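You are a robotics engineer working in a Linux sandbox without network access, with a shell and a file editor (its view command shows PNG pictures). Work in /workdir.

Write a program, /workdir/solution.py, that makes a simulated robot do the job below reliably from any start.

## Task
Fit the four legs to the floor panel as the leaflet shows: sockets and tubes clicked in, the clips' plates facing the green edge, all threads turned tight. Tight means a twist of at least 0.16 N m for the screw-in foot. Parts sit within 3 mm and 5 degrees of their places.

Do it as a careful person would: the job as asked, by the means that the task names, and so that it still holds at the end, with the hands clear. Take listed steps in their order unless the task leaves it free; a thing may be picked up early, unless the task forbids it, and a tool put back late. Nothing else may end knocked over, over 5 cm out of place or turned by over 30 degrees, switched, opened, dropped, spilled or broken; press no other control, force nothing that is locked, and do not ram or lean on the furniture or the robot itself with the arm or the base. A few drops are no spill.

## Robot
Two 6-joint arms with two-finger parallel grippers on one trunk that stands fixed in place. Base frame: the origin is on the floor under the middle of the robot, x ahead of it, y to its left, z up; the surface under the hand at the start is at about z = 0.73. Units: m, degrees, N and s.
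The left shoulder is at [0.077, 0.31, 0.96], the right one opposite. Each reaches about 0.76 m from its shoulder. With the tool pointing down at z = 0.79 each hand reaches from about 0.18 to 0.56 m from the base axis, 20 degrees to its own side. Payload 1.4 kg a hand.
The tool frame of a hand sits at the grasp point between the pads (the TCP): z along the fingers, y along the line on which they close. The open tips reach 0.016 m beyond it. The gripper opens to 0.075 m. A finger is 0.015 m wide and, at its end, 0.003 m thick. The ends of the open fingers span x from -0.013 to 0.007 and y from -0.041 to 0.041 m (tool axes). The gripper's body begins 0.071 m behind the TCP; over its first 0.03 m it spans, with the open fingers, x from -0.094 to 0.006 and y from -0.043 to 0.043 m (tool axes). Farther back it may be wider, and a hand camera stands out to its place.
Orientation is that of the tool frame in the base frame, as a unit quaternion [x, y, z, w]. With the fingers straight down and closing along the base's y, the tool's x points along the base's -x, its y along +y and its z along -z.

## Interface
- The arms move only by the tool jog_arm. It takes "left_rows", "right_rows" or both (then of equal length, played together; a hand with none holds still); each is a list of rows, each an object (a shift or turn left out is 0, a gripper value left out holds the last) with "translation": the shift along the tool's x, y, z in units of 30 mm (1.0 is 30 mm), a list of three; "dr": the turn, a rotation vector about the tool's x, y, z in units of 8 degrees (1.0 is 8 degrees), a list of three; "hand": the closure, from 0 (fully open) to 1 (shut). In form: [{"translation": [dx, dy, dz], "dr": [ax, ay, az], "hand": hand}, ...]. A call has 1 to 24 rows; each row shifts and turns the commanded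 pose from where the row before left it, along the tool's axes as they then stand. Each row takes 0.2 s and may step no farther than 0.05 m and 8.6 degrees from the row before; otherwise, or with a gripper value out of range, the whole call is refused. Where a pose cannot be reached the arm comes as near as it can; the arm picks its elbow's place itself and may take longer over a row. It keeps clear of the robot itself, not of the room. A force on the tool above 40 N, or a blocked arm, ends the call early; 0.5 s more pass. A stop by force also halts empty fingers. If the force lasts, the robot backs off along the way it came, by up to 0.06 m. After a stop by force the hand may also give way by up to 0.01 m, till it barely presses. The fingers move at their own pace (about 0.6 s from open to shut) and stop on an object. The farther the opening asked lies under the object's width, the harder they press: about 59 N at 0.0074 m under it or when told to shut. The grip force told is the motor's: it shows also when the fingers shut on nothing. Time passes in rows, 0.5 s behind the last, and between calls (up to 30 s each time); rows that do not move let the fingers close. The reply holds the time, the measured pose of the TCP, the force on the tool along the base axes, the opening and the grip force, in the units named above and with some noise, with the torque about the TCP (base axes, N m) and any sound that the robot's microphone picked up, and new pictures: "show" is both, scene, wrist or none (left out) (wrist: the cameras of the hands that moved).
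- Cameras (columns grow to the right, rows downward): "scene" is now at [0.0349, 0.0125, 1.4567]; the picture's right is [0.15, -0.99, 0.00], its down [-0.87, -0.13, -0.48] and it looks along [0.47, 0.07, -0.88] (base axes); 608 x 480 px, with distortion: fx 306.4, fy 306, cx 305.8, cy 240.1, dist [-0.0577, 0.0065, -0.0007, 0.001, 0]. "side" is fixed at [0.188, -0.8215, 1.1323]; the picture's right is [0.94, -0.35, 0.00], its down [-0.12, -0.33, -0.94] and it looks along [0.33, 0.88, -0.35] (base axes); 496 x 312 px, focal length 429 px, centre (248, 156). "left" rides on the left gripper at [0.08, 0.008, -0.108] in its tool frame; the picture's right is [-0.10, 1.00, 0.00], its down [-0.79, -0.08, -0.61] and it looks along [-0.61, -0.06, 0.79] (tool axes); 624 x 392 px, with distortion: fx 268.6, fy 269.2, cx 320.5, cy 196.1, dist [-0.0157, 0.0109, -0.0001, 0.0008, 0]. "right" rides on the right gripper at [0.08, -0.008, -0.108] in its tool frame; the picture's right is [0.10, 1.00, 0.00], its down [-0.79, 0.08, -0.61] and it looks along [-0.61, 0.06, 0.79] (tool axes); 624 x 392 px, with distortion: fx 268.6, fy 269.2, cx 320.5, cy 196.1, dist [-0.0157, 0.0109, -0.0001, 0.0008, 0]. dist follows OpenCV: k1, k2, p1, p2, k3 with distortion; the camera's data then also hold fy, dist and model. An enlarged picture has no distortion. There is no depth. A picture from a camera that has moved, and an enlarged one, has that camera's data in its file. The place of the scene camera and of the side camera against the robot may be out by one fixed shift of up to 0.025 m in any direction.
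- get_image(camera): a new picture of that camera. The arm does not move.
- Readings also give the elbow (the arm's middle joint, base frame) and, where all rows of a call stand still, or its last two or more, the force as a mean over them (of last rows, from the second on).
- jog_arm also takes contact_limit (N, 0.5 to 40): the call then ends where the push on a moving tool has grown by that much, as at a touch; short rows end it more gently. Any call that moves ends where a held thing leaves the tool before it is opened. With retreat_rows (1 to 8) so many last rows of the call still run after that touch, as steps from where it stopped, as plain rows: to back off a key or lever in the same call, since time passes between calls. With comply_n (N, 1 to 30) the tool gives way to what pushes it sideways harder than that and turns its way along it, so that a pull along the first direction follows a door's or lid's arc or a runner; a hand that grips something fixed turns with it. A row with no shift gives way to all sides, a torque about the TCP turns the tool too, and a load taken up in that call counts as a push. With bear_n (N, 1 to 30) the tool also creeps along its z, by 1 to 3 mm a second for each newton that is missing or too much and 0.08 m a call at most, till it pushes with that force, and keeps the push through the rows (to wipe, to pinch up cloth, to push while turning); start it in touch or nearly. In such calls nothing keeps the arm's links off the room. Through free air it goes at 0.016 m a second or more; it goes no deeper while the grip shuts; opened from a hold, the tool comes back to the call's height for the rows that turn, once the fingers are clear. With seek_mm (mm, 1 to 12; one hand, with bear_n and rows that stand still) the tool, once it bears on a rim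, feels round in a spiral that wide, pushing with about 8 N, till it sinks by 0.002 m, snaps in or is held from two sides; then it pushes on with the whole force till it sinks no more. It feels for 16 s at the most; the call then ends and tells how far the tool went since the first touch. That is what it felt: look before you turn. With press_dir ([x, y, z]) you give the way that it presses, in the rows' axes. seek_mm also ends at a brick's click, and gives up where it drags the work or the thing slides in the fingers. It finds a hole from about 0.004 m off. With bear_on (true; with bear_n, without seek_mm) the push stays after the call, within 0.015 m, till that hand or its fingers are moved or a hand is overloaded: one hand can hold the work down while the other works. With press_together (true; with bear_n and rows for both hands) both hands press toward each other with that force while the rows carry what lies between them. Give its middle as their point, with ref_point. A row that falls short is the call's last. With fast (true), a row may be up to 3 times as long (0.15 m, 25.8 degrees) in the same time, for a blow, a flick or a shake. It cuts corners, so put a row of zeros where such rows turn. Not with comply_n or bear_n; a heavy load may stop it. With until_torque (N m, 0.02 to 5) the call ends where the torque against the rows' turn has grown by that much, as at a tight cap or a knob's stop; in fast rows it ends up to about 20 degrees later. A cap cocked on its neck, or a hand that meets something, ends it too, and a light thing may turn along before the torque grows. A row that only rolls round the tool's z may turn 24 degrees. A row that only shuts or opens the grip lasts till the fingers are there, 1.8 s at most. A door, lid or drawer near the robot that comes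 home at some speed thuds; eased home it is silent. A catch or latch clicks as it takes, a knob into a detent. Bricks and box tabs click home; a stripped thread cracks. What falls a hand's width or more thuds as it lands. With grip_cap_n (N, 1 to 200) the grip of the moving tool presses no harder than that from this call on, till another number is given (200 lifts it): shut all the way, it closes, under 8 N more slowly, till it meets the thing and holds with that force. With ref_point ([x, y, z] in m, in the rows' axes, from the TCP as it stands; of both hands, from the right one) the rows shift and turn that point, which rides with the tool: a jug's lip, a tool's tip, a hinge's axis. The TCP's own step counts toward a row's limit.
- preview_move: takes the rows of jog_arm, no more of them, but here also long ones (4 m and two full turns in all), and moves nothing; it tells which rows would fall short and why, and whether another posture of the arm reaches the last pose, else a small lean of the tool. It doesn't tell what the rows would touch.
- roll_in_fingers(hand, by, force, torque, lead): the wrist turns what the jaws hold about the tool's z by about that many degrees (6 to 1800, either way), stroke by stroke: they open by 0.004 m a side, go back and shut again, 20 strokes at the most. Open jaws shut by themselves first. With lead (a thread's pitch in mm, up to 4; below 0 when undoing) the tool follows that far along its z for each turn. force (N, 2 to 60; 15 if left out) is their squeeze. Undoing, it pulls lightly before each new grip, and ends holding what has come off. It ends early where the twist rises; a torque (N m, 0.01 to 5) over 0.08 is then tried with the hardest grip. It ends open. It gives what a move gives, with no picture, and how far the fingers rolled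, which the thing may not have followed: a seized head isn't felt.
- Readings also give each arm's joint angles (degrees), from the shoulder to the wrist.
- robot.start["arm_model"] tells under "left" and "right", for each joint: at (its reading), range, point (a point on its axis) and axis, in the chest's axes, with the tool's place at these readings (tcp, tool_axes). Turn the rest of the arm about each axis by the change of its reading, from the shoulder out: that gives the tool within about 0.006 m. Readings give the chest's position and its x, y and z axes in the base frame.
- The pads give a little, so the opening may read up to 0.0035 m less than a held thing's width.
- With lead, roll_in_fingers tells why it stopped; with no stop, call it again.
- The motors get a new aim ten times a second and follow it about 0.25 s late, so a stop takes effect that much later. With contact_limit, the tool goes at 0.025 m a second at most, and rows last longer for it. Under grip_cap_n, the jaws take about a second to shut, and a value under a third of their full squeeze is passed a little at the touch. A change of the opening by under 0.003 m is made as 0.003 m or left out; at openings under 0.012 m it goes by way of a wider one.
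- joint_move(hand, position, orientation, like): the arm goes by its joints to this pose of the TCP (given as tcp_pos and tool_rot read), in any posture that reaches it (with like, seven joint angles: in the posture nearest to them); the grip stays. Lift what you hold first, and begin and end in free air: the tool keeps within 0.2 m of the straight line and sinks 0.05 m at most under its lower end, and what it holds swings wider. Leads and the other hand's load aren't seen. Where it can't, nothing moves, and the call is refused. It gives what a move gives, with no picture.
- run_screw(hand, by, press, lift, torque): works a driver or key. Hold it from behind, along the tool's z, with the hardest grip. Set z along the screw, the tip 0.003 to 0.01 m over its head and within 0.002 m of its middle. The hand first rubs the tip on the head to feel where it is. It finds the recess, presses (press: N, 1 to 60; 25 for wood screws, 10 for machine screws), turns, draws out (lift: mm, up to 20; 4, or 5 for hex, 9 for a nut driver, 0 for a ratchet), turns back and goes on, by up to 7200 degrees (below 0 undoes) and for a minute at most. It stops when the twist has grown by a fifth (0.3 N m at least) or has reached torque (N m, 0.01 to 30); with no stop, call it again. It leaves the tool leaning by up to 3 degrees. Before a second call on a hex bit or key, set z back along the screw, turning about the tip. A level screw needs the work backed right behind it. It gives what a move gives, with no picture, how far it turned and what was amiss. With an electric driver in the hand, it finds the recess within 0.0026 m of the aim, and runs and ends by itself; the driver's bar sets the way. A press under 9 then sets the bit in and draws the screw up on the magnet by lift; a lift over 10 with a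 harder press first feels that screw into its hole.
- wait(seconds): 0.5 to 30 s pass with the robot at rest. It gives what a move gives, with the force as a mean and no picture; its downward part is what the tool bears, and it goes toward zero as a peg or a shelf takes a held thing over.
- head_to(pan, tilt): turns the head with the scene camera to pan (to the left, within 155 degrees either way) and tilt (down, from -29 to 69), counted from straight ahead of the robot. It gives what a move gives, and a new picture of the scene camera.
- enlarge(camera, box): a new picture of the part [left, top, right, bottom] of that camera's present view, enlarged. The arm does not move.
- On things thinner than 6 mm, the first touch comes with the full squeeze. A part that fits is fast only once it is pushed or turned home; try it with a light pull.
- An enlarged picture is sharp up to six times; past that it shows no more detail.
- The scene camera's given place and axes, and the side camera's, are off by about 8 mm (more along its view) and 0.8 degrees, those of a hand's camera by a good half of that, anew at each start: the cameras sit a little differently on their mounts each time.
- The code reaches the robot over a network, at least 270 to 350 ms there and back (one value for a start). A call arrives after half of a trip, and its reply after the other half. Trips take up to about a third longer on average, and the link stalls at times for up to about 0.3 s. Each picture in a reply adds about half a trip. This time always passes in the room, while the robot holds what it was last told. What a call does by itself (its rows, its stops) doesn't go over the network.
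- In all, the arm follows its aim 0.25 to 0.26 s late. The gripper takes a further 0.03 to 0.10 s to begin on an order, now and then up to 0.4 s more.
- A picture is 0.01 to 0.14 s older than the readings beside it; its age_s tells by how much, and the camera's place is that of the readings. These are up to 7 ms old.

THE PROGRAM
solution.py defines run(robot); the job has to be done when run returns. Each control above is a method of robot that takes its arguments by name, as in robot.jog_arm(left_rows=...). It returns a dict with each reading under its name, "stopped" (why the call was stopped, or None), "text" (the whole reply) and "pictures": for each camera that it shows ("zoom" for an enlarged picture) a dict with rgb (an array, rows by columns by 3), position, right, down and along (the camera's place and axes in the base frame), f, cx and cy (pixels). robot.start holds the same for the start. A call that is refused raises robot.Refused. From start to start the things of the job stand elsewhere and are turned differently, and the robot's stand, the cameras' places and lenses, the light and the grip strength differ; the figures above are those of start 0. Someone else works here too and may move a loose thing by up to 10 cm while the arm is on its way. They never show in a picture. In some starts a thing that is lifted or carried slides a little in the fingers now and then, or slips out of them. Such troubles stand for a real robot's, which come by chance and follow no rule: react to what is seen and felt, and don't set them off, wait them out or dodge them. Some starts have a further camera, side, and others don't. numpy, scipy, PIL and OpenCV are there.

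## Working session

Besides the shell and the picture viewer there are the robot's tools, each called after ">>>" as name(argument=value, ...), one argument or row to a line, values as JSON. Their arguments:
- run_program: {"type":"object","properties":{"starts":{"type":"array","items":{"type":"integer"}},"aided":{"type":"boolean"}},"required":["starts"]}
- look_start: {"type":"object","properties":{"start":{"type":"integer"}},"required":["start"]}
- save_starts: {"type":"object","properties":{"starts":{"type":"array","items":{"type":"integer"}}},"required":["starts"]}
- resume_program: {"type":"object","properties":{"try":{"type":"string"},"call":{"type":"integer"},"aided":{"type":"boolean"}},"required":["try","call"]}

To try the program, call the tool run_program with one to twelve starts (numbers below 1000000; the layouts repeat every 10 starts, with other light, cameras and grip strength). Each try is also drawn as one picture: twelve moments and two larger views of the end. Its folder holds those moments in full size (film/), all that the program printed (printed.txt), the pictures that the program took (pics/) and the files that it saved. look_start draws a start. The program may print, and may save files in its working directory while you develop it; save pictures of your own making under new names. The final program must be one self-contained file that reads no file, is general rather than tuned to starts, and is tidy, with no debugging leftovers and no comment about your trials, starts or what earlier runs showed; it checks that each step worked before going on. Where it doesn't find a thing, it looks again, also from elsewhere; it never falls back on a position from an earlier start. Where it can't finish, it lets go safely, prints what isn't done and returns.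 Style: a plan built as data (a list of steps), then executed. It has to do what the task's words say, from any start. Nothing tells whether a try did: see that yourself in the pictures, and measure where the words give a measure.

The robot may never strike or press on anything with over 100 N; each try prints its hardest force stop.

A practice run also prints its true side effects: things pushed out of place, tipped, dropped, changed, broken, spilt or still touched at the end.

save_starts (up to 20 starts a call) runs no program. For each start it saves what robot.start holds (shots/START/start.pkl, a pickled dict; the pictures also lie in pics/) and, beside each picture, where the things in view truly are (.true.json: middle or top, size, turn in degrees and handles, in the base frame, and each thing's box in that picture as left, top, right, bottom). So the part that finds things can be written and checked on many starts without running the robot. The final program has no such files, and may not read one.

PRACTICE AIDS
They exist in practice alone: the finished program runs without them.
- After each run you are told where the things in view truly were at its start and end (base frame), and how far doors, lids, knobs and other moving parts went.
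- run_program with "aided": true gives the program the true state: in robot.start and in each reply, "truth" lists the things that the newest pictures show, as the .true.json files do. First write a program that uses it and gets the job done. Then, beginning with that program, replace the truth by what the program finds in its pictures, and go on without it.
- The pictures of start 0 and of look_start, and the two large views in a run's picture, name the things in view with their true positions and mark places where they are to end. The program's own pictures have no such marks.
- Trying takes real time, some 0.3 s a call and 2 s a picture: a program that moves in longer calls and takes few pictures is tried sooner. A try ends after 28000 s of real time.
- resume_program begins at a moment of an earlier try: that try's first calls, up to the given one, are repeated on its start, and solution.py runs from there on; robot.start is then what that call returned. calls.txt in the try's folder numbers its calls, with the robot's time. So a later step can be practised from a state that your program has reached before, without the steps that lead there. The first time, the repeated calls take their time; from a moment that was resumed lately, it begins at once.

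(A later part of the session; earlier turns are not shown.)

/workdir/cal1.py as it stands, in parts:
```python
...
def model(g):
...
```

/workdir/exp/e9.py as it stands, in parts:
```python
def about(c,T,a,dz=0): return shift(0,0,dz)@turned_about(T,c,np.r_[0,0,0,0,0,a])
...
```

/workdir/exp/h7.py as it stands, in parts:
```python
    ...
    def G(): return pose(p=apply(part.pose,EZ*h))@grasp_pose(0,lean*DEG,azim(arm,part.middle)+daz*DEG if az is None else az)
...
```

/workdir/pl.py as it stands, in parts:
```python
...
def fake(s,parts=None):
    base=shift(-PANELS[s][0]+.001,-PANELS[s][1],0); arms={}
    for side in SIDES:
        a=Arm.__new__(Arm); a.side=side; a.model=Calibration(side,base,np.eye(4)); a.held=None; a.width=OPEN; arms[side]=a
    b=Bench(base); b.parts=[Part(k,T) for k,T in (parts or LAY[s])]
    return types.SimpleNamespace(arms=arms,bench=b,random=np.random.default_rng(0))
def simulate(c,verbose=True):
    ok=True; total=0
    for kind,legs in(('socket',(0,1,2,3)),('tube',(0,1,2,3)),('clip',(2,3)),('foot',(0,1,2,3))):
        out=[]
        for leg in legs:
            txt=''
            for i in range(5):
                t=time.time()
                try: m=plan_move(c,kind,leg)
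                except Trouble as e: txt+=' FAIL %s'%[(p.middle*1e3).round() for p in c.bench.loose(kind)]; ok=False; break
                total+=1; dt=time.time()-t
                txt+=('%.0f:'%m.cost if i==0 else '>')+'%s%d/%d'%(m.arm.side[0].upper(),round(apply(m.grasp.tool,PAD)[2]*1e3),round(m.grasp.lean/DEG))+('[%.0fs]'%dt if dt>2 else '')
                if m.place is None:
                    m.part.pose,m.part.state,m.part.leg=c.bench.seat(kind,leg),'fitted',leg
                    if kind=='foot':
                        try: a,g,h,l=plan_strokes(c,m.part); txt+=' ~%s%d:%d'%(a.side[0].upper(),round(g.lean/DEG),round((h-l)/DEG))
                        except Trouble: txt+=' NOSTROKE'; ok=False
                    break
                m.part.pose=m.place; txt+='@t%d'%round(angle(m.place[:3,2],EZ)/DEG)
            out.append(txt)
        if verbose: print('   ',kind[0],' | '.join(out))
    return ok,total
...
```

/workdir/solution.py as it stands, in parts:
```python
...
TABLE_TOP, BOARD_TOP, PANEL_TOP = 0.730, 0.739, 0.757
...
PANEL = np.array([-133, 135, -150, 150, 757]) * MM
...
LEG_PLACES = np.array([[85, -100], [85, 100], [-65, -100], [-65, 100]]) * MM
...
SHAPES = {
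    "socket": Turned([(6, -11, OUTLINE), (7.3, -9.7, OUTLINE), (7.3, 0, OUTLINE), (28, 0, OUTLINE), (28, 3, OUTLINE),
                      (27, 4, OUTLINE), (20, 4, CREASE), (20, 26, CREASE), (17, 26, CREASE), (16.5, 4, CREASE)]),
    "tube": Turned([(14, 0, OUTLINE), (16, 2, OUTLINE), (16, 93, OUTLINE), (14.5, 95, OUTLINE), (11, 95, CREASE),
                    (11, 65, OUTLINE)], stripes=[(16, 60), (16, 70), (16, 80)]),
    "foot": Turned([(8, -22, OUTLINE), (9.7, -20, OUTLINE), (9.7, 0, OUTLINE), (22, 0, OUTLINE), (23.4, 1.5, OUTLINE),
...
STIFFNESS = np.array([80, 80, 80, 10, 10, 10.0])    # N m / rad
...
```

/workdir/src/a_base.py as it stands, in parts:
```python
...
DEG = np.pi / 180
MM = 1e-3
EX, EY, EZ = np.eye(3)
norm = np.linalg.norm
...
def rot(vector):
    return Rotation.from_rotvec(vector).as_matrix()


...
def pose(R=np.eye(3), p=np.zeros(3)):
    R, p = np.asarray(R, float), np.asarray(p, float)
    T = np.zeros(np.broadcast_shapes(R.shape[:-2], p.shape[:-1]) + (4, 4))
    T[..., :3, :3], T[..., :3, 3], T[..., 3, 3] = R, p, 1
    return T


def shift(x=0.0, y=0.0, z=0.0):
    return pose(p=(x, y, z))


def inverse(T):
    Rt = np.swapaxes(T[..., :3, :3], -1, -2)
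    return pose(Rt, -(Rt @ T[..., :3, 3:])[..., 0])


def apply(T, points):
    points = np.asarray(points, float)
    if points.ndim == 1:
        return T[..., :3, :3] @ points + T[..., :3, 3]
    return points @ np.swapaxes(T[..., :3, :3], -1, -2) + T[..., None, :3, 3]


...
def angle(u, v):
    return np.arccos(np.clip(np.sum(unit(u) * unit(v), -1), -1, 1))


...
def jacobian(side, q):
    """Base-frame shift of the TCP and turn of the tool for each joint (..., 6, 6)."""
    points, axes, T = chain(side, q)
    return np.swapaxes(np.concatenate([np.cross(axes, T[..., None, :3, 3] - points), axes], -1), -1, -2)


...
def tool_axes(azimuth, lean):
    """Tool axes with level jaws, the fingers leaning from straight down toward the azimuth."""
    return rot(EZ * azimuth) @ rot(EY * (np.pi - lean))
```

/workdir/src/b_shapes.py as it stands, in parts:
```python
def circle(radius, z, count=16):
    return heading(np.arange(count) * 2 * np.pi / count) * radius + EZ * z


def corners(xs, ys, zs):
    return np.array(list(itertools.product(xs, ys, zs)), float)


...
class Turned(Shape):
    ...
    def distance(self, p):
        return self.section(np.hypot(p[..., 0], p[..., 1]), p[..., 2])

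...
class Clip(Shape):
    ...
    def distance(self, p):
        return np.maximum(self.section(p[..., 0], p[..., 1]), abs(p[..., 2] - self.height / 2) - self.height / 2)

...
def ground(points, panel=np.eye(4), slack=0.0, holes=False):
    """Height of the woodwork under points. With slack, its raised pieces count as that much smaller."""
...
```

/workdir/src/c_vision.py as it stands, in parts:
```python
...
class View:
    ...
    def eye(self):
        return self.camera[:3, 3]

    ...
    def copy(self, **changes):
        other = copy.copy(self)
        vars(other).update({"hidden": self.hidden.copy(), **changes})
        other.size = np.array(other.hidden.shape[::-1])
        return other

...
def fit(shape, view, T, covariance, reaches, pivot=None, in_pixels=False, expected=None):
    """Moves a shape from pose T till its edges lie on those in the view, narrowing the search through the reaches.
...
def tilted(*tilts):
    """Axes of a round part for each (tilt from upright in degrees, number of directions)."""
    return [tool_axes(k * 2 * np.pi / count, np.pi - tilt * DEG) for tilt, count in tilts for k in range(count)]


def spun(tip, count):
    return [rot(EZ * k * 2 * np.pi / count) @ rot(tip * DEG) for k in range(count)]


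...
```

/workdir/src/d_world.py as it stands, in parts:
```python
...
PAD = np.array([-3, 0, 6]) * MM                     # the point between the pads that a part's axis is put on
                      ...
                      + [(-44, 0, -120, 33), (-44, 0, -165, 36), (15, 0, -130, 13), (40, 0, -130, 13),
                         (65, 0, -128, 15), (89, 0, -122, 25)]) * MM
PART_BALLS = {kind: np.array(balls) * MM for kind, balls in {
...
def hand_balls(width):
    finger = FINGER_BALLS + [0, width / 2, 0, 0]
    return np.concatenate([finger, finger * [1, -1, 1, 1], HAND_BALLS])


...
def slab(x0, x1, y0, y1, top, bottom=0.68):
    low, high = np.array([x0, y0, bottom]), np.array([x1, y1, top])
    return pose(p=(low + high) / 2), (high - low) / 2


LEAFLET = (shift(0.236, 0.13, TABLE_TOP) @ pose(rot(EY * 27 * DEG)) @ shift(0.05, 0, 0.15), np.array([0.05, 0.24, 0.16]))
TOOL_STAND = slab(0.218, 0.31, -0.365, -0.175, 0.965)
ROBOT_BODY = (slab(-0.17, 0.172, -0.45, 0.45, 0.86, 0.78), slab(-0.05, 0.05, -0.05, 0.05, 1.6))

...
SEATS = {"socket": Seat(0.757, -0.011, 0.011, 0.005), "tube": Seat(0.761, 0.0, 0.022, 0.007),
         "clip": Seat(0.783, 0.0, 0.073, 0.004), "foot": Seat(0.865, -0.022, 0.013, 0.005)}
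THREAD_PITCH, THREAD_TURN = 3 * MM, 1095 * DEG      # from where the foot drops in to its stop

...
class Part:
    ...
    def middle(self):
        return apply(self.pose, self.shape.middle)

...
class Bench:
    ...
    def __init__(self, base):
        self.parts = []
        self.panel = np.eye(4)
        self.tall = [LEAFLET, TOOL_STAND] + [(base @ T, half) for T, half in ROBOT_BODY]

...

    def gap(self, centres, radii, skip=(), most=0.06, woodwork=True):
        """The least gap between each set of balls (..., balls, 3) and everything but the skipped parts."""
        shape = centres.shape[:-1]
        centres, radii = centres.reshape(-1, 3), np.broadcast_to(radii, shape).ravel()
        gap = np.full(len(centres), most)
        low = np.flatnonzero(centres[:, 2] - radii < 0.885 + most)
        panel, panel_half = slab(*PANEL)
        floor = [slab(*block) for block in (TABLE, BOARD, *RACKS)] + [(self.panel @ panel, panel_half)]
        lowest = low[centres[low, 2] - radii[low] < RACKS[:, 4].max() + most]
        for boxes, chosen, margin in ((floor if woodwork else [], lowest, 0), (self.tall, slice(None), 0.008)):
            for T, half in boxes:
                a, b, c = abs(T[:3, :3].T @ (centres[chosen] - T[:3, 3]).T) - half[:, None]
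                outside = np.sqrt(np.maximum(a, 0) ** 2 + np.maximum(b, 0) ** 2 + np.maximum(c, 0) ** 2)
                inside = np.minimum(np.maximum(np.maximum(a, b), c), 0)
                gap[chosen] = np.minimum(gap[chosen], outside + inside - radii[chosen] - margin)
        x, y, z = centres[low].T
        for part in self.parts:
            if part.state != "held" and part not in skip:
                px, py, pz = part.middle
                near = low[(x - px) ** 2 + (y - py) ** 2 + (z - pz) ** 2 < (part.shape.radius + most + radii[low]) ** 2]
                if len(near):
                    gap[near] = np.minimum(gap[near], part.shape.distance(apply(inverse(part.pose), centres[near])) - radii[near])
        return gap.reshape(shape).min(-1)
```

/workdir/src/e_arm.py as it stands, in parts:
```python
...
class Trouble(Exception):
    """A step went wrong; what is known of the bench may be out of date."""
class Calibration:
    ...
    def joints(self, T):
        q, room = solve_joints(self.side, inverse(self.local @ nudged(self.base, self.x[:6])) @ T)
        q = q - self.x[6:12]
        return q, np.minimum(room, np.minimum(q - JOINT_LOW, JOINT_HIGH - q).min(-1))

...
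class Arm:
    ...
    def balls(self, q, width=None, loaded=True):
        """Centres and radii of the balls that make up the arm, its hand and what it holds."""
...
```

View /workdir/v/a.png

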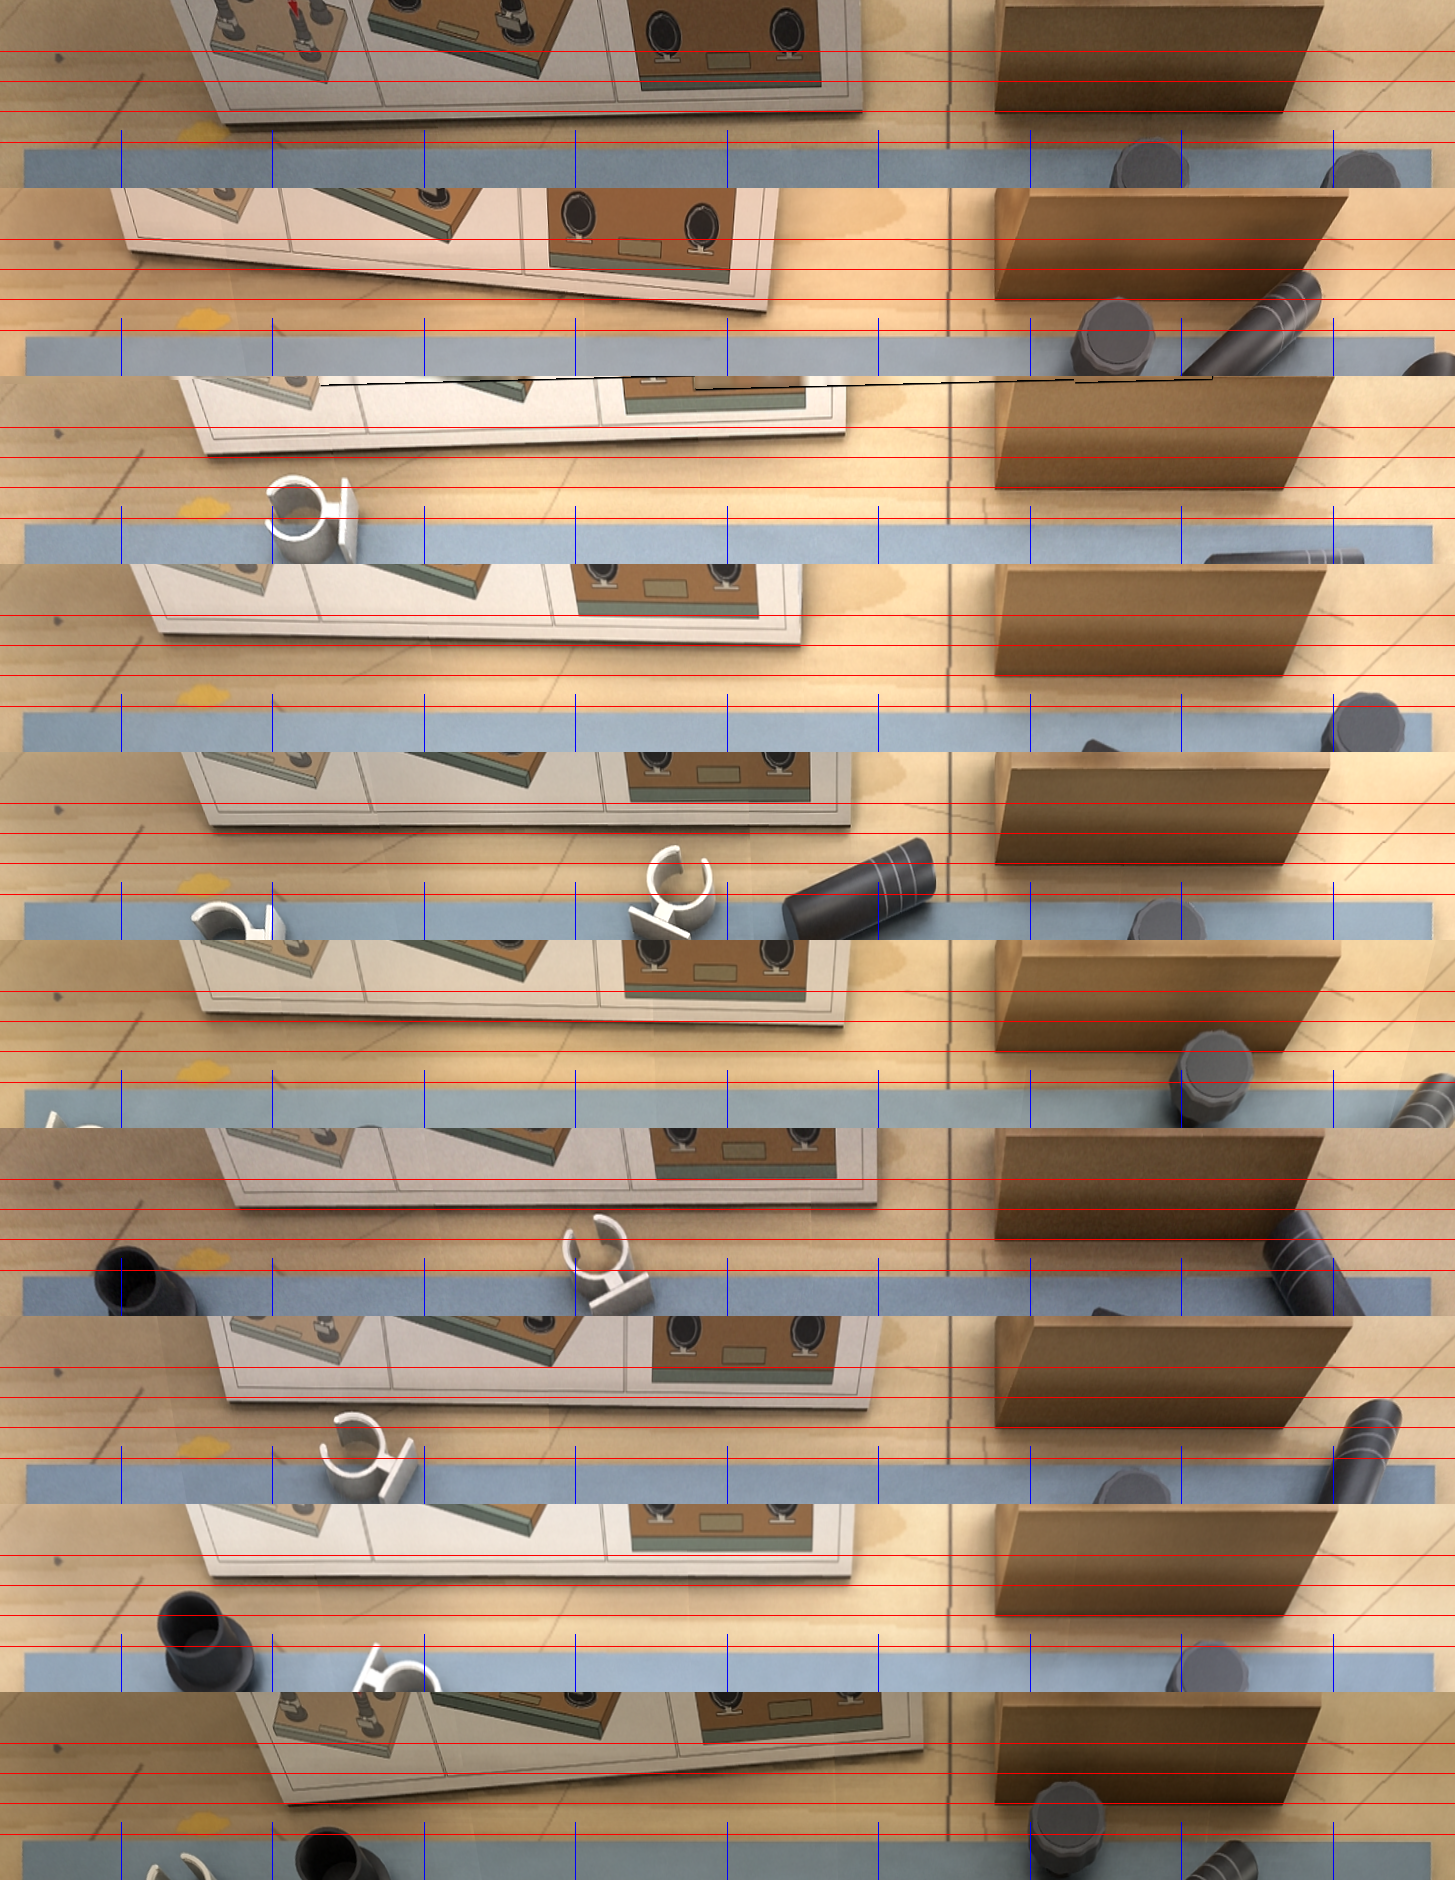

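```bash
cd /workdir && export OMP_NUM_THREADS=1 OPENBLAS_NUM_THREADS=1; python - <<'E'
import re
p='src/d_world.py'; s=open(p).read()
s=s.replace('''LEAFLET = (shift(0.236, 0.13, TABLE_TOP) @ pose(rot(EY * 27 * DEG)) @ shift(0.05, 0, 0.15), np.array([0.05, 0.24, 0.16]))
TOOL_STAND = slab(0.218, 0.31, -0.365, -0.175, 0.965)
''','''LEAFLET = (shift(0.212, 0.13, TABLE_TOP) @ pose(rot(EY * 27 * DEG)) @ shift(0.05, 0, 0.185), np.array([0.05, 0.27, 0.125]))
TOOL_STAND = (slab(0.224, 0.29, -0.361, -0.183, 0.795), slab(0.222, 0.276, -0.25, -0.206, 0.957),
              slab(0.239, 0.271, -0.327, -0.295, 0.927))
''').replace('[LEAFLET, TOOL_STAND] +','[LEAFLET, *TOOL_STAND] +')
open(p,'w').write(s)
E
cat > src/g_plan.py <<'E'
# --------------------------------------------------------------------------------------
# Choosing grasps, and resting places where one grasp cannot do it all
# --------------------------------------------------------------------------------------

STAND_OFF = 0.048                                   # the hand looks at a part from this far back
MOST_DEFLECTION = 20 * DEG                          # of a joint, in a short push
MOVE_COST = 10.0
ENTRIES = [(room * MM, aside * MM, cost) for room, aside, cost in (     # room for each finger; the hand's offset
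    (7, 0, 0), (4, 0, 1), (4, 3, 2), (4, -3, 2), (4, 7, 4), (4, -7, 4))]


@dataclass
class Grasp:
    """The tool's pose in a part's frame. On a round part it may be spun about the part's axis."""
    tool: np.ndarray
    width: float
    cost: float = 0.0
    seats: bool = True                              # whether the part can be put on its leg with it

    @property
    def lean(self):
        """From along the part's axis; above zero the hand's camera sees the part's side."""
        return np.arctan2(-self.tool[2, 0], -self.tool[2, 2])


def grasps_of(kind, *groups):
    """The grasps at each (place in mm, width, cost, seats, leans, azimuths) in which the hand clears the part."""
    shape, grasps = SHAPES[kind], []
    for place, width, cost, seats, leans, azimuths in groups:
        for lean, azimuth in itertools.product(leans, azimuths):
            tool = pose(tool_axes(azimuth * DEG, lean * DEG), np.array(place) * MM) @ shift(*-PAD)
            spread_out, shut = hand_balls((width + 14) * MM), hand_balls(width * MM)
            way_in = np.array([tool @ shift(0, 0, -back) for back in np.linspace(0, STAND_OFF, 13)])
            if ((shape.distance(apply(way_in, spread_out[:, :3])) - spread_out[:, 3]).min() > 0.8 * MM
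                    and (shape.distance(apply(tool, shut[:, :3])) - shut[:, 3]).min() > -0.8 * MM):
                grasps.append(Grasp(tool, width * MM, cost, seats))
    return grasps


ALL_LEANS = [*range(-170, -60, 10), *range(-60, 60, 5), *range(60, 181, 10)]
RING_AZIMUTHS = [base + turn for base in (0, 180) for turn in (0, -20, 20, -38, 38)]
GRASPS = {
    "socket": grasps_of("socket", ((0, 0, 20), 41, 0, True, ALL_LEANS, [0]), ((0, 0, 2), 56, 3, False, ALL_LEANS, [0])),
    "tube": grasps_of("tube", *(((0, 0, z), 32, cost, z > 40, ALL_LEANS, [0])
                                for z, cost in ((20, 0.3), (34, 0.2), (48, 0.2), (62, 0.1), (77, 0), (85, 0.5)))),
    "foot": grasps_of("foot", *(((0, 0, z), width, cost, z > 0, ALL_LEANS, [0])
                                for z, width, cost in ((9, 46.5, 0), (2, 46.5, 0.3), (14, 46.5, 0.3), (-16, 19.4, 0.5)))),
    "clip": grasps_of("clip", ((0, 0, 15), 39.8, 0, True, (-10, 0, 10), RING_AZIMUTHS),
                      ((0, 0, 17), 39.8, 0.2, True, (-45, -35, -22, 22, 35, 45), RING_AZIMUTHS),
                      ((0, 0, 9), 39.8, 1, False, range(-130, 131, 20), (0, 180)),
                      *(((-9, y, 17), 49.5, 2, False, range(-120, 121, 15), (90, -90)) for y in (-12, 12))),
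}


def spins_of(kind, step):
    return pose(rot(np.arange(0, 360, step)[:, None] * DEG * EZ)) if SHAPES[kind].round else np.eye(4)[None]


def torque_per_newton(side, q):
    """The joint torques that press straight down at the TCP."""
    return -jacobian(side, q)[..., 2, :]


def firmest_push(side, q):
    return MOST_DEFLECTION / abs(torque_per_newton(side, q) / STIFFNESS).max(-1)


def weigh_entries(bench, arm, tools, width, part, lift):
    """For each tool pose, the cost of getting the fingers there and away again, and the entry that does it best.

    A loose part leaves room to come in off its middle, and a lying tube rolls aside.
    """
    loose = part is not None and part.state == "loose"
    count = 6 if loose and part.kind == "tube" and abs(part.pose[2, 2]) < 0.3 else 4 if loose else 2
    costs, chosen = np.full(len(tools), np.inf), np.zeros(len(tools), int)
    unsettled = np.arange(len(tools))
    for number, (room, aside, cost) in enumerate(ENTRIES[:count]):
        unsettled = unsettled[costs[unsettled] > cost + 0.3]
        if len(unsettled):
            at = tools[unsettled] @ shift(0, aside, 0)
            way = [at @ shift(0, 0, -back) for back in (0, 0.018, STAND_OFF)] + [shift(0, 0, up) @ at for up in (lift / 2, lift)]
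            q, joint_room = arm.model.joints(np.array(way))
            centres, radii = arm.balls(q, width + 2 * room, loaded=False)
            gap = bench.gap(centres, radii + np.clip(0.3 * radii - 0.5 * MM, 0, 5 * MM), [part], 0.008).min(0)
            reached = joint_room.min(0) > 2.5 * DEG
            total = np.where(reached & (gap > 0.7 * MM), cost + 3 * np.maximum(1.25 - gap / (4 * MM), 0) ** 2, np.inf)
            chosen[unsettled[total < costs[unsettled]]] = number
            costs[unsettled] = np.minimum(costs[unsettled], total)
            unsettled = unsettled[reached & (gap > -0.012)]
    return costs, chosen


class Options:
    """What it costs each arm to take or leave a part at one pose, with each grasp and spin.

    The costs start out hopeful; check() adds what it takes to keep clear of the things round about.
    """

    def __init__(self, bench, kind, place, grasps, arms, part=None, seated=False, step=15):
        self.bench, self.place, self.grasps, self.arms, self.part = bench, place, grasps, arms, part
        self.lift = 0.0 if seated and part else SEATS[kind].depth + 0.012 if seated else 0.04
        tools = (place @ spins_of(kind, step))[None] @ np.array([grasp.tool for grasp in grasps])[:, None]
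        lean = angle(tools[..., :3, 2], -EZ)
        extremes = np.array([[89, 0, -122], [-76, 0, -84], [-3, 10, 0], [-3, -10, 0]]) * MM
        lowest = (apply(tools, extremes)[..., 2] - [0.025, 0.02, 0, 0]).min(-1)
        usable = (lean < 80 * DEG) & (lowest > TABLE_TOP + 0.003)
        own = np.array([grasp.cost for grasp in grasps])[:, None] + (3 if seated else 1.2) * (lean / (45 * DEG)) ** 2
        if seated:
            usable &= np.array([grasp.seats for grasp in grasps])[:, None]
            own += np.array([2.0 * (-58 * DEG < grasp.lean < -18 * DEG) for grasp in grasps])[:, None]
        self.tools, self.costs = tools, np.full((len(arms),) + lean.shape, np.inf)
        for costs, arm in zip(self.costs, arms):
            q, room = arm.model.joints(tools[usable])
            cost = np.where(room > 3.5 * DEG, own[usable] + 3 * np.maximum(1 - room / (16 * DEG), 0) ** 2, np.inf)
            cost += 0.5 * (q[:, 5] / 1.5) ** 2 + 0.5 * q[:, 4] ** 2
            if seated and kind in ("socket", "tube"):
                reached = np.isfinite(cost)
                cost[reached] += np.clip((40 - firmest_push(arm.side, q[reached])) / 3, 0, 20 if part else 5)
            costs[usable] = cost
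        self.cost = self.costs.min(-1)
        self.checked = ~np.isfinite(self.cost)

    def check(self, a, g):
        if not self.checked[a, g]:
            costs = self.costs[a, g]
            spins = np.flatnonzero(np.isfinite(costs))
            costs[spins] += weigh_entries(self.bench, self.arms[a], self.tools[g, spins], self.grasps[g].width, self.part, self.lift)[0]
            self.cost[a, g], self.checked[a, g] = costs.min(), True

    def best(self, bias=0.0):
        """The arm, grasp and tool pose that cost least, with a bias for each."""
        while True:
            total = self.costs + bias
            a, g, spin = np.unravel_index(total.argmin(), total.shape)
            if not np.isfinite(total[a, g, spin]):
                raise Trouble("the hand has no room for that grasp")
            if self.checked[a, g]:
                return self.arms[a], self.grasps[g], self.tools[g, spin]
            self.check(a, g)


def resting_places(bench, kind, lying):
    """Poses, spread over the flat and free places of the board and the panel, at which a part can be set down."""
    shape = SHAPES[kind]
    reach = 0.055 if lying and kind == "tube" else 0.034 if lying or kind == "clip" else 0.02
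    places = corners(np.arange(-0.15, 0.171, 0.02), np.arange(-0.42, 0.421, 0.02), [0])
    under = ground(places[:, None] + np.concatenate([circle(r, 0, 20) for r in (reach, reach / 2, 0)]), bench.panel, holes=True)
    round_about = ground(places[:, None] + circle(max(reach, 0.035) + 0.01, 0), bench.panel)
    places[:, 2] = under[:, -1]
    places = places[(np.ptp(under, axis=1) == 0) & (round_about.max(1) <= places[:, 2])]
    free = bench.gap(places[:, None] + EZ * 0.025, np.zeros(1), (), 0.1, woodwork=False)
    merit = np.where(free > shape.radius * (lying or kind != "tube") + 0.025, free + 2 * (places[:, 2] - BOARD_TOP), -np.inf)
    if kind == "clip":
        axes = spun(EY * -90, 6) if lying else spun(EX * 0, 8)
    else:
        axes = tilted(({"socket": 109, "tube": 90, "foot": 93}[kind], 8)) if lying else tilted((0, 1))
    poses = []
    for _ in range(12 if len(axes) > 1 else 30):
        if not np.isfinite(merit.max(initial=-np.inf)):
            break
        place = places[merit.argmax()]
        merit[norm(places - place, axis=1) < (0.09 if len(axes) > 1 else 0.05)] = -np.inf
        poses += [pose(R, place - R @ shape.middle * [1, 1, 0] - EZ * (shape.points @ R[2]).min()) for R in axes]
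    return poses


@dataclass
class Move:
    part: Part
    arm: Arm
    grasp: Grasp
    place: np.ndarray                               # where it is set down on the way; None: it goes to its leg
    cost: float


def cheapest_chain(sources, stations, goal, bias):
    """The first move of the cheapest way, by up to three moves, from a source over stations to the goal."""
    stops, count = sources + stations + [goal], len(sources)
    table = np.array([stop.cost.ravel() for stop in stops], np.float32) + np.float32(bias / 2)
    hops = np.array([(table + row).min(1) for row in table]) + MOVE_COST
    hops[:, :count] = np.inf
    np.fill_diagonal(hops, np.inf)
    while True:
        to_go, onward = np.append(np.full(len(stops) - 1, np.inf), 0), []
        for _ in range(3):
            onward.append((hops + to_go).argmin(1))
            to_go = np.append((hops + to_go).min(1)[:-1], 0)
        chain_ = [int(to_go[:count].argmin())]
        if not np.isfinite(to_go[chain_[0]]):
            return None
        while chain_[-1] < len(stops) - 1:
            chain_.append(onward.pop()[chain_[-1]])
        ways = [np.unravel_index((table[i] + table[j]).argmin(), goal.cost.shape) for i, j in zip(chain_, chain_[1:])]
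        doubtful = [(i, way) for way, *ends in zip(ways, chain_, chain_[1:]) for i in ends if not stops[i].checked[way]]
        if not doubtful:
            first, second, (a, g) = stops[chain_[0]], stops[chain_[1]], ways[0]
            return Move(first.part, goal.arms[a], goal.grasps[g], None if second is goal else second.place, to_go[chain_[0]])
        for i, way in doubtful:
            stops[i].check(*way)
        for i in {i for i, _ in doubtful}:
            table[i] = stops[i].cost.ravel() + bias / 2
            least = (table + table[i]).min(1) + MOVE_COST
            hops[i], hops[:, i] = (np.where(np.isfinite(line), least, np.inf) for line in (hops[i], hops[:, i]))


def plan_move(cell, kind, leg, dither=0.0):
    """The next move that brings a loose part of this kind toward the leg. Dither varies the choice after a failure."""
    bench, arms, grasps = cell.bench, list(cell.arms.values()), GRASPS[kind]
    bias = cell.random.uniform(0, dither, len(arms) * len(grasps))
    parts = [part for part in bench.loose(kind) if bench.on_panel(part)] or bench.loose(kind)
    if not parts:
        raise Trouble(f"no loose {kind} is to be seen")
    sources = [Options(bench, kind, part.pose, grasps, arms, part) for part in parts]
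    for source in sources:
        source.costs += cell.random.uniform(0, dither)
        source.cost = source.costs.min(-1)
    goal = Options(bench, kind, bench.seat(kind, leg), grasps, arms, seated=True)
    stations, move = [], cheapest_chain(sources, [], goal, bias)
    for lying, good_enough in ((False, 2.3 * MOVE_COST), (True, 3.8 * MOVE_COST)):
        if move is None or move.cost > good_enough + dither:
            stations += [Options(bench, kind, place, grasps, arms, step=20) for place in resting_places(bench, kind, lying)]
            move = cheapest_chain(sources, stations, goal, bias)
    if move is None:
        raise Trouble(f"no {kind} can be brought to leg {leg + 1}")
    return move


def plan_strokes(cell, foot):
    """The arm and grasp with which a foot on its leg is best turned, and the spins at which a stroke begins and ends."""
    step, seat = 5 * DEG, cell.bench.seat("foot", foot.leg)
    best = (-np.inf,)
    for arm, grasp in itertools.product(cell.arms.values(), GRASPS["foot"]):
        if grasp.cost == 0 and -11 * DEG < grasp.lean < 51 * DEG:
            tools = seat @ spins_of("foot", 5) @ grasp.tool
            q, room = arm.model.joints(np.array([tools, shift(0, 0, -0.01) @ tools, tools @ shift(0, 0, -0.03)]))
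            good = (room[:2].min(0) > 7 * DEG) & (room[2] > 2 * DEG) & (q[0, :, 2] > 30 * DEG)
            if good.any():
                centres, radii = arm.balls(q[1, good], grasp.width + 0.018, loaded=False)
                good[good] = cell.bench.gap(centres, radii, [foot], 0.012) > 4 * MM
            for first in np.flatnonzero(good):
                length = int(np.append(np.roll(good, -first)[:25], False).argmin()) - 1
                spanned = np.roll(q[0], -first, 0)[:length + 1]
                merit = length * step - 2 * abs(grasp.lean) - 0.2 * abs(spanned[:, 5]).max()
                if length * step > 20 * DEG and merit > best[0]:
                    best = (merit, arm, grasp, (first + length) * step, first * step)
    if len(best) == 1:
        raise Trouble(f"no hand has room to turn the foot of leg {foot.leg + 1}")
    return best[1:]


E
python - <<'E'
p='/workdir/src/d_world.py'; s=open(p).read()
s=s.replace('''    def gap(self, centres''','''    def on_panel(self, part):
        x, y, _ = apply(inverse(self.panel), part.middle)
        return PANEL[0] < x < PANEL[1] and PANEL[2] < y < PANEL[3]

    def gap(self, centres''')
open(p,'w').write(s)
E
time python pl.py 0123456789
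```

```text
load 0.5 {'socket': 80, 'tube': 258, 'foot': 162, 'clip': 162}
    s 11:L20/25 | 10:L20/5 | 10:L20/5 | 10:L20/-10
    t 12:R77/30 | 22:R48/60 | 22:R62/70 | 22:R62/70
    c 13:L17/35 | 24:L15/0@t0>L17/35
    f 12:R9/30 ~L40:110 | 10:L9/15 ~L15:120 | 10:R9/15 ~L5:120 | 11:L9/-5 ~L0:120
0 (True, 15) 1s
    s 11:R20/10 | 11:L20/20 | 11:L20/20 | 10:L20/0
    t 23:R62/-60 | 27:R48/-60@t0>L77/20 | 25:R48/-60 | 31:R20/120@t90>L62/60
    c 13:L17/35 | 24:L15/0@t0>L17/-22
    f 11:R9/20 ~R20:115 | 13:R9/35 ~L35:120 | 10:R9/0 ~R0:120 | 12:R9/30 ~L0:120
1 (True, 17) 3s
    s 13:R20/35 | 11:L20/20 | 10:L20/10 | 10:L20/5
    t 20:R77/70 | 18:L85/50 | 21:R77/70 |  FAIL [array([ 136., -351.,  755.])]
    c 14:L17/35 |  FAIL [array([181., 267., 749.])]
    f 13:R9/35 ~R40:75 | 11:L9/25 ~L35:105 | 10:R9/10 ~R5:120 | 18:L14/20 ~L0:120
2 (False, 12) 2s
    s 11:L20/25 | 10:L20/5 | 10:L20/0 | 10:L20/-5
    t 18:R62/60 | 23:L62/70 | 25:R62/-70@t0>R77/5 | 26:R34/-55@t0>L77/20
    c 14:L17/35 | 24:L15/0@t0>L17/-22
    f 12:R9/30 ~L40:110 | 11:L9/25 ~L15:120 | 10:R9/5 ~L5:120 | 13:R2/35 ~L0:120
3 (True, 17) 2s
    s 11:L20/20 | 10:L20/0 | 10:L20/0 | 13:L20/-15
    t 10:R77/15 | 28:R48/-55@t0>L77/5 | 28:R62/-60 |  FAIL [array([179., -85., 755.])]
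    c 15:L17/35 | 22:L17/35@t0>L15/0
    f 10:R9/15 ~R20:120 | 10:L9/10 ~L5:120 | 10:R9/0 ~R0:120 | 30:R-16/-140@t93>R9/60 ~L0:120
4 (False, 16) 4s
    s 11:L20/25 | 10:L20/5 | 10:L20/-5 | 10:L20/5
    t 24:L85/-60 | 28:R77/100@t90>L62/60 | 32:R62/-70 | 31:R62/100@t90>L77/-40
    c 15:L17/-22 | 15:L17/-22
    f 10:R9/10 ~R10:120 | 13:R9/35 ~L10:120 | 10:R9/-5 ~R0:120 | 16:R9/-45 ~L0:120
5 (True, 16) 5s
    s 11:L20/25 | 10:L20/5 | 10:L20/0 | 12:L20/30
    t 19:R77/60 | 25:R77/-70@t0>L77/10 | 23:R48/-60 | 32:R20/110@t90>L62/-40
    c 24:L15/0@t0>L17/35 | 31:L17/45@t0>L17/35
    f 12:R9/30 ~L40:110 | 16:R9/60 ~L15:120 | 19:R14/-35 ~L5:120 | 29:R-16/-130@t93>R9/50 ~L0:120
6 (True, 19) 4s
    s 11:R20/20 | 11:L20/25 | 12:L20/30 | 10:L20/0
    t 10:R77/10 | 18:R77/45 | 28:R48/120@t90>L77/45 | 28:R77/130@t90>L77/45
    c 15:L17/45 | 29:L17/30@t0>R17/35
    f 10:R9/15 ~R15:115 | 12:R9/30 ~L40:110 | 10:R9/0 ~R0:120 | 10:R9/5 ~L5:120
7 (True, 17) 3s
    s 11:R20/20 | 10:L20/15 | 10:L20/10 | 11:L20/25
    t 22:R77/-40 | 20:L77/70 | 20:L48/55 | 27:R77/-60
    c 13:L17/35 | 25:L17/22@t0>L17/-22
    f 11:R9/20 ~R30:120 | 14:R9/45 ~L25:120 | 10:R9/0 ~R0:120 | 29:R-16/-130@t93>R9/50 ~L0:120
8 (True, 16) 3s
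    s 10:L20/15 | 10:L20/0 | 11:L20/20 | 11:L20/-10
    t 23:R77/-60 | 24:R77/70 | 27:L34/-100@t90>L77/45 | 32:R62/110@t90>L77/-40
    c 14:L17/-22 | 24:L15/10@t0>L17/-22
    f 11:R9/20 ~L25:115 | 11:L9/25 ~L5:120 | 10:R9/5 ~L0:120 | 13:R9/35 ~L0:120
9 (True, 17) 5s
real	0m33.705s
user	0m33.147s
sys	0m0.295s
```

```bash
cd /workdir && export OMP_NUM_THREADS=1 OPENBLAS_NUM_THREADS=1; cat > t.py <<'E'
from pl import *
for s,kind,xy in ((2,'tube',(136,-351)),(2,'clip',(181,267)),(4,'tube',(179,-85))):
    c=fake(s); part=min(c.bench.loose(kind),key=lambda p:norm(p.middle[:2]*1e3-xy)); arms=list(c.arms.values())
    o=Options(c.bench,kind,part.pose,GRASPS[kind],arms,part,step=10); out=[]
    print(s,kind,'reachable',np.isfinite(o.costs).sum((1,2)))
    for a,g,k in np.argwhere(np.isfinite(o.costs)):
        arm=arms[a]; G=GRASPS[kind][g]; T=o.tools[g,k]
        way=np.array([T@shift(0,0,-b) for b in (0,.018,STAND_OFF)]+[shift(0,0,u)@T for u in (.02,.04)])
        q,room=arm.model.joints(way); ce,ra=arm.balls(q,G.width+.008,loaded=False)
        gaps=c.bench.gap(ce[:,:,None],(ra+np.clip(.3*ra-.5*MM,0,5*MM))[:,None],[part],.01); i=np.unravel_index(gaps.argmin(),gaps.shape)
        out.append((gaps.min()*1e3,arm.side[0],round(apply(G.tool,PAD)[2]*1e3),round(G.lean/DEG),'wl',round(angle(T[:3,2],-EZ)/DEG),(room/DEG).round(),'way',i[0],'ball',i[1],(ce[i]*1e3).round(),ra[i[1]],'%.1f'%o.costs[a,g,k]))
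    out.sort(key=lambda o:-o[0])
    for o in out[:6]: print('   ',*o)
E
python t.py
```

```text
load 0.4 {'socket': 80, 'tube': 258, 'foot': 162, 'clip': 162}
2 tube reachable [  0 812]
    -0.2152534455747688 r 77 -90 wl 20 [27. 27. 27. 27. 26.] way 0 ball 0 [ 120. -380.  740.] 0.0015 0.8
    -0.2542246960569026 r 62 -90 wl 20 [29. 29. 29. 28. 26.] way 0 ball 0 [ 119. -365.  740.] 0.0015 0.9
    -0.2905978631733684 r 48 -90 wl 20 [29. 30. 30. 28. 26.] way 0 ball 0 [ 118. -351.  740.] 0.0015 0.9
    -0.32697103028983415 r 34 -90 wl 20 [28. 32. 32. 27. 25.] way 0 ball 0 [ 118. -337.  740.] 0.0015 0.9
    -0.33513662923417714 r 77 -100 wl 22 [26. 30. 31. 25. 23.] way 0 ball 0 [ 120. -382.  740.] 0.0015 0.8
    -0.34385857216539956 r 34 90 wl 20 [28. 32. 33. 26. 24.] way 0 ball 24 [ 117. -331.  740.] 0.0015 0.9
2 clip reachable [2 0]
    -5.126254927215902 l 17 45 wl 47 [39. 47. 58. 39. 38.] way 0 ball 58 [ 37. 273. 777.] 0.025 3.3
    -7.068036474784798 l 17 45 wl 47 [53. 58. 65. 53. 52.] way 0 ball 58 [ 13. 275. 776.] 0.025 3.3
4 tube reachable [202 762]
    3.241047181726854 l 20 130 wl 40 [37. 42. 48. 36. 35.] way 0 ball 24 [148. -69. 744.] 0.0015 1.4
    3.1813660062595686 l 34 130 wl 40 [29. 35. 43. 28. 26.] way 0 ball 24 [154. -81. 744.] 0.0015 1.3
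    3.121684830792505 l 48 130 wl 40 [17. 26. 36. 15. 12.] way 0 ball 24 [160. -94. 744.] 0.0015 1.3
    -0.018556050180694537 l 20 120 wl 31 [31. 37. 44. 30. 28.] way 0 ball 24 [149. -66. 740.] 0.0015 1.0
    -0.07823722564786897 l 34 120 wl 31 [20. 28. 37. 18. 14.] way 0 ball 24 [155. -78. 740.] 0.0015 0.9
    -0.312585551010046 l 20 130 wl 41 [10. 20. 28.  7. -0.] way 0 ball 2 [184. -51. 740.] 0.0015 1.9
```

```bash
cd /workdir && export OMP_NUM_THREADS=1 OPENBLAS_NUM_THREADS=1; python - <<'E'
p='src/d_world.py'; s=open(p).read()
s=s.replace("(65, 0, -128, 15), (89, 0, -122, 25)]) * MM","(65, 0, -128, 14), (89, -8, -122, 16), (89, 8, -122, 16)]) * MM")
s=s.replace('''    def on_panel(self''','''    def ahead(self, kind):
        """The bench as it will be when only the last part of this kind is left to fit."""
        bench = copy.copy(self)
        bench.parts = [part for part in self.parts if part.state == "loose"]
        bench.parts += [Part(k, self.seat(k, leg), "fitted", leg) for k, leg in ORDER[:ORDER.index((kind, LAST_LEG))]]
        return bench

    def on_panel(self''')
s=s.replace('''THREAD_PITCH, THREAD_TURN''','''ORDER = [(kind, leg) for kind in SEATS for leg in range(4) if kind != "clip" or LEG_PLACES[leg, 0] < 0]
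LAST_LEG = ORDER[-1][1]
THREAD_PITCH, THREAD_TURN''')
open(p,'w').write(s)
p='src/g_plan.py'; s=open(p).read()
s=s.replace('''ENTRIES = [(room * MM, aside * MM, cost) for room, aside, cost in (     # room for each finger; the hand's offset
    (7, 0, 0), (4, 0, 1), (4, 3, 2), (4, -3, 2), (4, 7, 4), (4, -7, 4))]''','''ENTRIES = [(room * MM, shift(0, aside * MM, -short * MM), cost) for room, aside, short, cost in (
    (7, 0, 0, 0), (4, 0, 0, 1), (4, 0, 4, 1.8), (4, 3, 0, 2), (4, -3, 0, 2), (4, 7, 0, 4), (4, -7, 0, 4))]''')
s=s.replace("count = 6 if loose and part.kind == \"tube\" and abs(part.pose[2, 2]) < 0.3 else 4 if loose else 2","count = 7 if loose and part.kind == \"tube\" and abs(part.pose[2, 2]) < 0.3 else 5 if loose else 2")
s=s.replace("(room, aside, cost) in enumerate","(room, offset, cost) in enumerate").replace("at = tools[unsettled] @ shift(0, aside, 0)","at = tools[unsettled] @ offset")
s=s.replace('''    A loose part leaves room to come in off its middle, and a lying tube rolls aside.''','''    An entry is the room left for each finger and an offset of the hand. A loose part may be taken less deeply or
    off its middle, and a lying tube rolls aside.''')
s=s.replace("(-45, -35, -22, 22, 35, 45), RING","(-35, -22, 22, 32, 40, 46), RING").replace("False, range(-120, 121, 15), (90, -90))","False, (-110, -90, -70, -35, -20, 0, 20, 32, 40, 46, 70, 90, 110), (90, -90))\n                        ").replace("\n                         for y in","\n                        for y in")
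s=s.replace("- [0.025, 0.02, 0, 0]","- [0.02, 0.02, 0, 0]")
a=s.index('def cheapest_chain'); b=s.index('def plan_strokes')
t=s[a:b]
t=t.replace("def cheapest_chain(sources, stations, goal, bias):","def cheapest_chain(sources, stations, goal, bias, direct):")
t=t.replace("    np.fill_diagonal(hops, np.inf)\n","    np.fill_diagonal(hops, np.inf)\n    hops[:count, -1] += 0 if direct else np.inf\n")
t=t[:t.index('def plan_move')]+'''def plan_move(cell, parts, leg, dither=0.0, now=None, then=None):
    """The next move that brings one of these parts, all of one kind, toward the leg; None where there is no way.

    With a bench as it will be then, the part is only set down where it can wait. Dither varies the choice.
    """
    kind, arms, now = parts[0].kind, list(cell.arms.values()), now or cell.bench
    bench, grasps = then or now, GRASPS[kind]
    bias = cell.random.uniform(0, dither, len(arms) * len(grasps))
    sources = [Options(now, kind, part.pose, grasps, arms, part, step=10) for part in parts]
    for source in sources:
        source.costs += cell.random.uniform(0, dither)
        source.cost = source.costs.min(-1)
    goal = Options(bench, kind, bench.seat(kind, leg), grasps, arms, seated=True)
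    stations, move = [], cheapest_chain(sources, [], goal, bias, not then)
    for lying, good_enough in ((False, 2.3 * MOVE_COST), (True, 3.8 * MOVE_COST)):
        if move is None or move.cost > good_enough + dither:
            stations += [Options(bench, kind, place, grasps, arms, step=20) for place in resting_places(bench, kind, lying)]
            move = cheapest_chain(sources, stations, goal, bias, not then)
    return move


def plan_making_room(cell):
    """A move that takes a part from where the legs, once they stand, would keep the hands from it."""
    bench = cell.bench
    for part in bench.parts:
        if part.state == "loose" and norm(part.middle[:2] - LEG_PLACES, axis=1).min() < 0.2:
            then = bench.ahead(part.kind)
            if plan_move(cell, [part], LAST_LEG, now=then) is None:
                move = plan_move(cell, [part], LAST_LEG, then=then)
                if move:
                    return move
    return None


def plan_next(cell, kind, leg, dither):
    """The next move toward having a part of this kind on the leg, if need be one that clears a neighbour away."""
    bench, parts = cell.bench, cell.bench.loose(kind)
    if not parts:
        raise Trouble(f"no loose {kind} is to be seen")
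    in_the_way = [part for part in parts if bench.on_panel(part)]
    move = (in_the_way and plan_move(cell, in_the_way, leg, dither)) or plan_move(cell, parts, leg, dither)
    places = np.array([part.middle for part in parts] + [bench.seat(kind, leg)[:3, 3]])
    apart = {other: norm(other.middle - places, axis=1).min() for other in bench.parts if other.state == "loose" and other.kind != kind}
    for other in sorted(apart, key=apart.get):
        if move is None and apart[other] < 0.16:
            move = plan_move(cell, [other], LAST_LEG, dither, then=bench.ahead(other.kind))
    if move is None:
        raise Trouble(f"no {kind} can be brought to leg {leg + 1}")
    return move


'''
s=s[:a]+t+s[b:]
open(p,'w').write(s)
p='pl.py'; s=open(p).read()
s=s.replace("m=plan_move(c,kind,leg)","m=plan_next(c,kind,leg,0.)")
s=s.replace("        out=[]\n","""        out=[]
        if kind=='tube':
            for i in range(4):
                t=time.time(); m=plan_making_room(c)
                if not m: break
                out.append('ROOM %s %s->%s [%.0fs]'%(m.part.kind,(m.part.middle*1e3).round(),(m.place[:3,3]*1e3).round(),time.time()-t)); m.part.pose=m.place; total+=1
""").replace("txt+=('%.0f:'%m.cost if i==0 else '>')","txt+=('%.0f:'%m.cost if i==0 else '>')+('' if m.part.kind==kind else '('+m.part.kind+')')")
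open(p,'w').write(s)
E
time python pl.py 0123456789 | grep -v "^    s"
```

```text
load 0.4 {'socket': 80, 'tube': 258, 'foot': 162, 'clip': 149}
    t 12:R77/30 | 22:R48/60 | 21:R48/60 | 20:L62/-40
    c 13:L17/32 | 23:L15/0@t0>L17/32
    f 12:R9/30 ~L40:110 | 10:L9/15 ~L15:120 | 10:R9/15 ~L5:120 | 11:L9/-5 ~L0:120
0 (True, 15) 1s
    t 23:R77/70 | 25:R48/-55@t0>L77/20 | 24:R48/-50 | 29:R34/130@t90>L77/45
    c 13:L17/32 | 24:L15/0@t0>L17/32
    f 11:R9/20 ~R20:115 | 13:R9/35 ~L35:120 | 10:R9/0 ~R0:120 | 10:R9/15 ~L0:120
1 (True, 17) 4s
    t 20:R77/70 | 18:L77/50 | 21:R77/70 | 30:R62/-70@t0>L77/10
    c 13:L17/32 | 29:L17/32@t0>L17/32
    f 13:R9/35 ~R45:90 | 11:L9/25 ~L35:105 | 10:R9/10 ~R5:120 | 13:L14/20 ~L0:120
2 (True, 16) 2s
    t 18:R62/60 | 20:L62/60 | 25:R62/-60 | 25:R34/-50@t0>L77/0
    c 13:L17/32 | 23:L15/0@t0>L17/32
    f 12:R9/30 ~L40:110 | 11:L9/20 ~L15:120 | 10:R9/5 ~L5:120 | 13:R2/35 ~L0:120
3 (True, 16) 4s
    t 10:R77/15 | 27:R48/-55@t0>L77/5 | 28:R48/-40 | 32:L77/130@t90>L77/45
    c 13:L17/32 | 13:L17/32
    f 10:R9/15 ~R20:120 | 10:L9/10 ~L5:120 | 10:R9/0 ~R0:120 | 30:R-16/-140@t93>R9/55 ~L0:120
4 (True, 17) 7s
    t 22:R77/70 | 28:R48/-60@t0>L77/5 | 30:R34/130@t90>L48/55 | 29:R77/90@t90>L77/-35
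    c 13:L17/32 | 15:L17/-22
    f 10:R9/10 ~R10:120 | 13:R9/35 ~L10:120 | 10:R9/0 ~R0:120 | 16:R9/-40 ~L0:120
5 (True, 17) 5s
    t 19:R48/60 | 24:R34/-40@t0>L77/10 | 23:R48/-60 | 31:R20/110@t90>L77/-35
    c 17:L17/32 | 23:L15/0@t0>L17/32
    f 12:R9/30 ~L40:110 | 16:R9/60 ~L15:120 | 18:R9/-40 ~L5:120 | 29:R-16/-130@t93>R9/50 ~L0:120
6 (True, 18) 5s
    t 10:R77/10 | 18:R77/50 | 28:R20/110@t90>L48/55 | 28:R77/130@t90>L77/45
    c 14:L17/40 | 29:L17/32@t0>R17/32
    f 10:R9/15 ~R15:115 | 12:R9/30 ~L40:110 | 10:R9/0 ~R0:120 | 10:R9/5 ~L5:120
7 (True, 17) 3s
    t 22:R77/-40 | 20:L77/70 | 19:R48/60 | 26:R85/70
    c 13:L17/32 | 25:L17/22@t0>L17/32
    f 11:R9/20 ~R30:120 | 14:R9/45 ~L25:120 | 10:R9/0 ~R0:120 | 29:R-16/-130@t93>R9/50 ~L0:120
8 (True, 16) 3s
    t 22:R77/70 | 24:R62/70@t0>L77/0 | 28:R34/70@t0>R77/0 | 27:L62/-100@t90>L77/45
    c 13:L17/32 | 24:L15/0@t0>L17/32
    f 11:R9/20 ~L25:115 | 11:L9/25 ~L5:120 | 10:R9/0 ~L0:120 | 13:R9/35 ~L0:120
9 (True, 18) 4s
real	0m40.037s
user	0m39.891s
sys	0m0.116s
```

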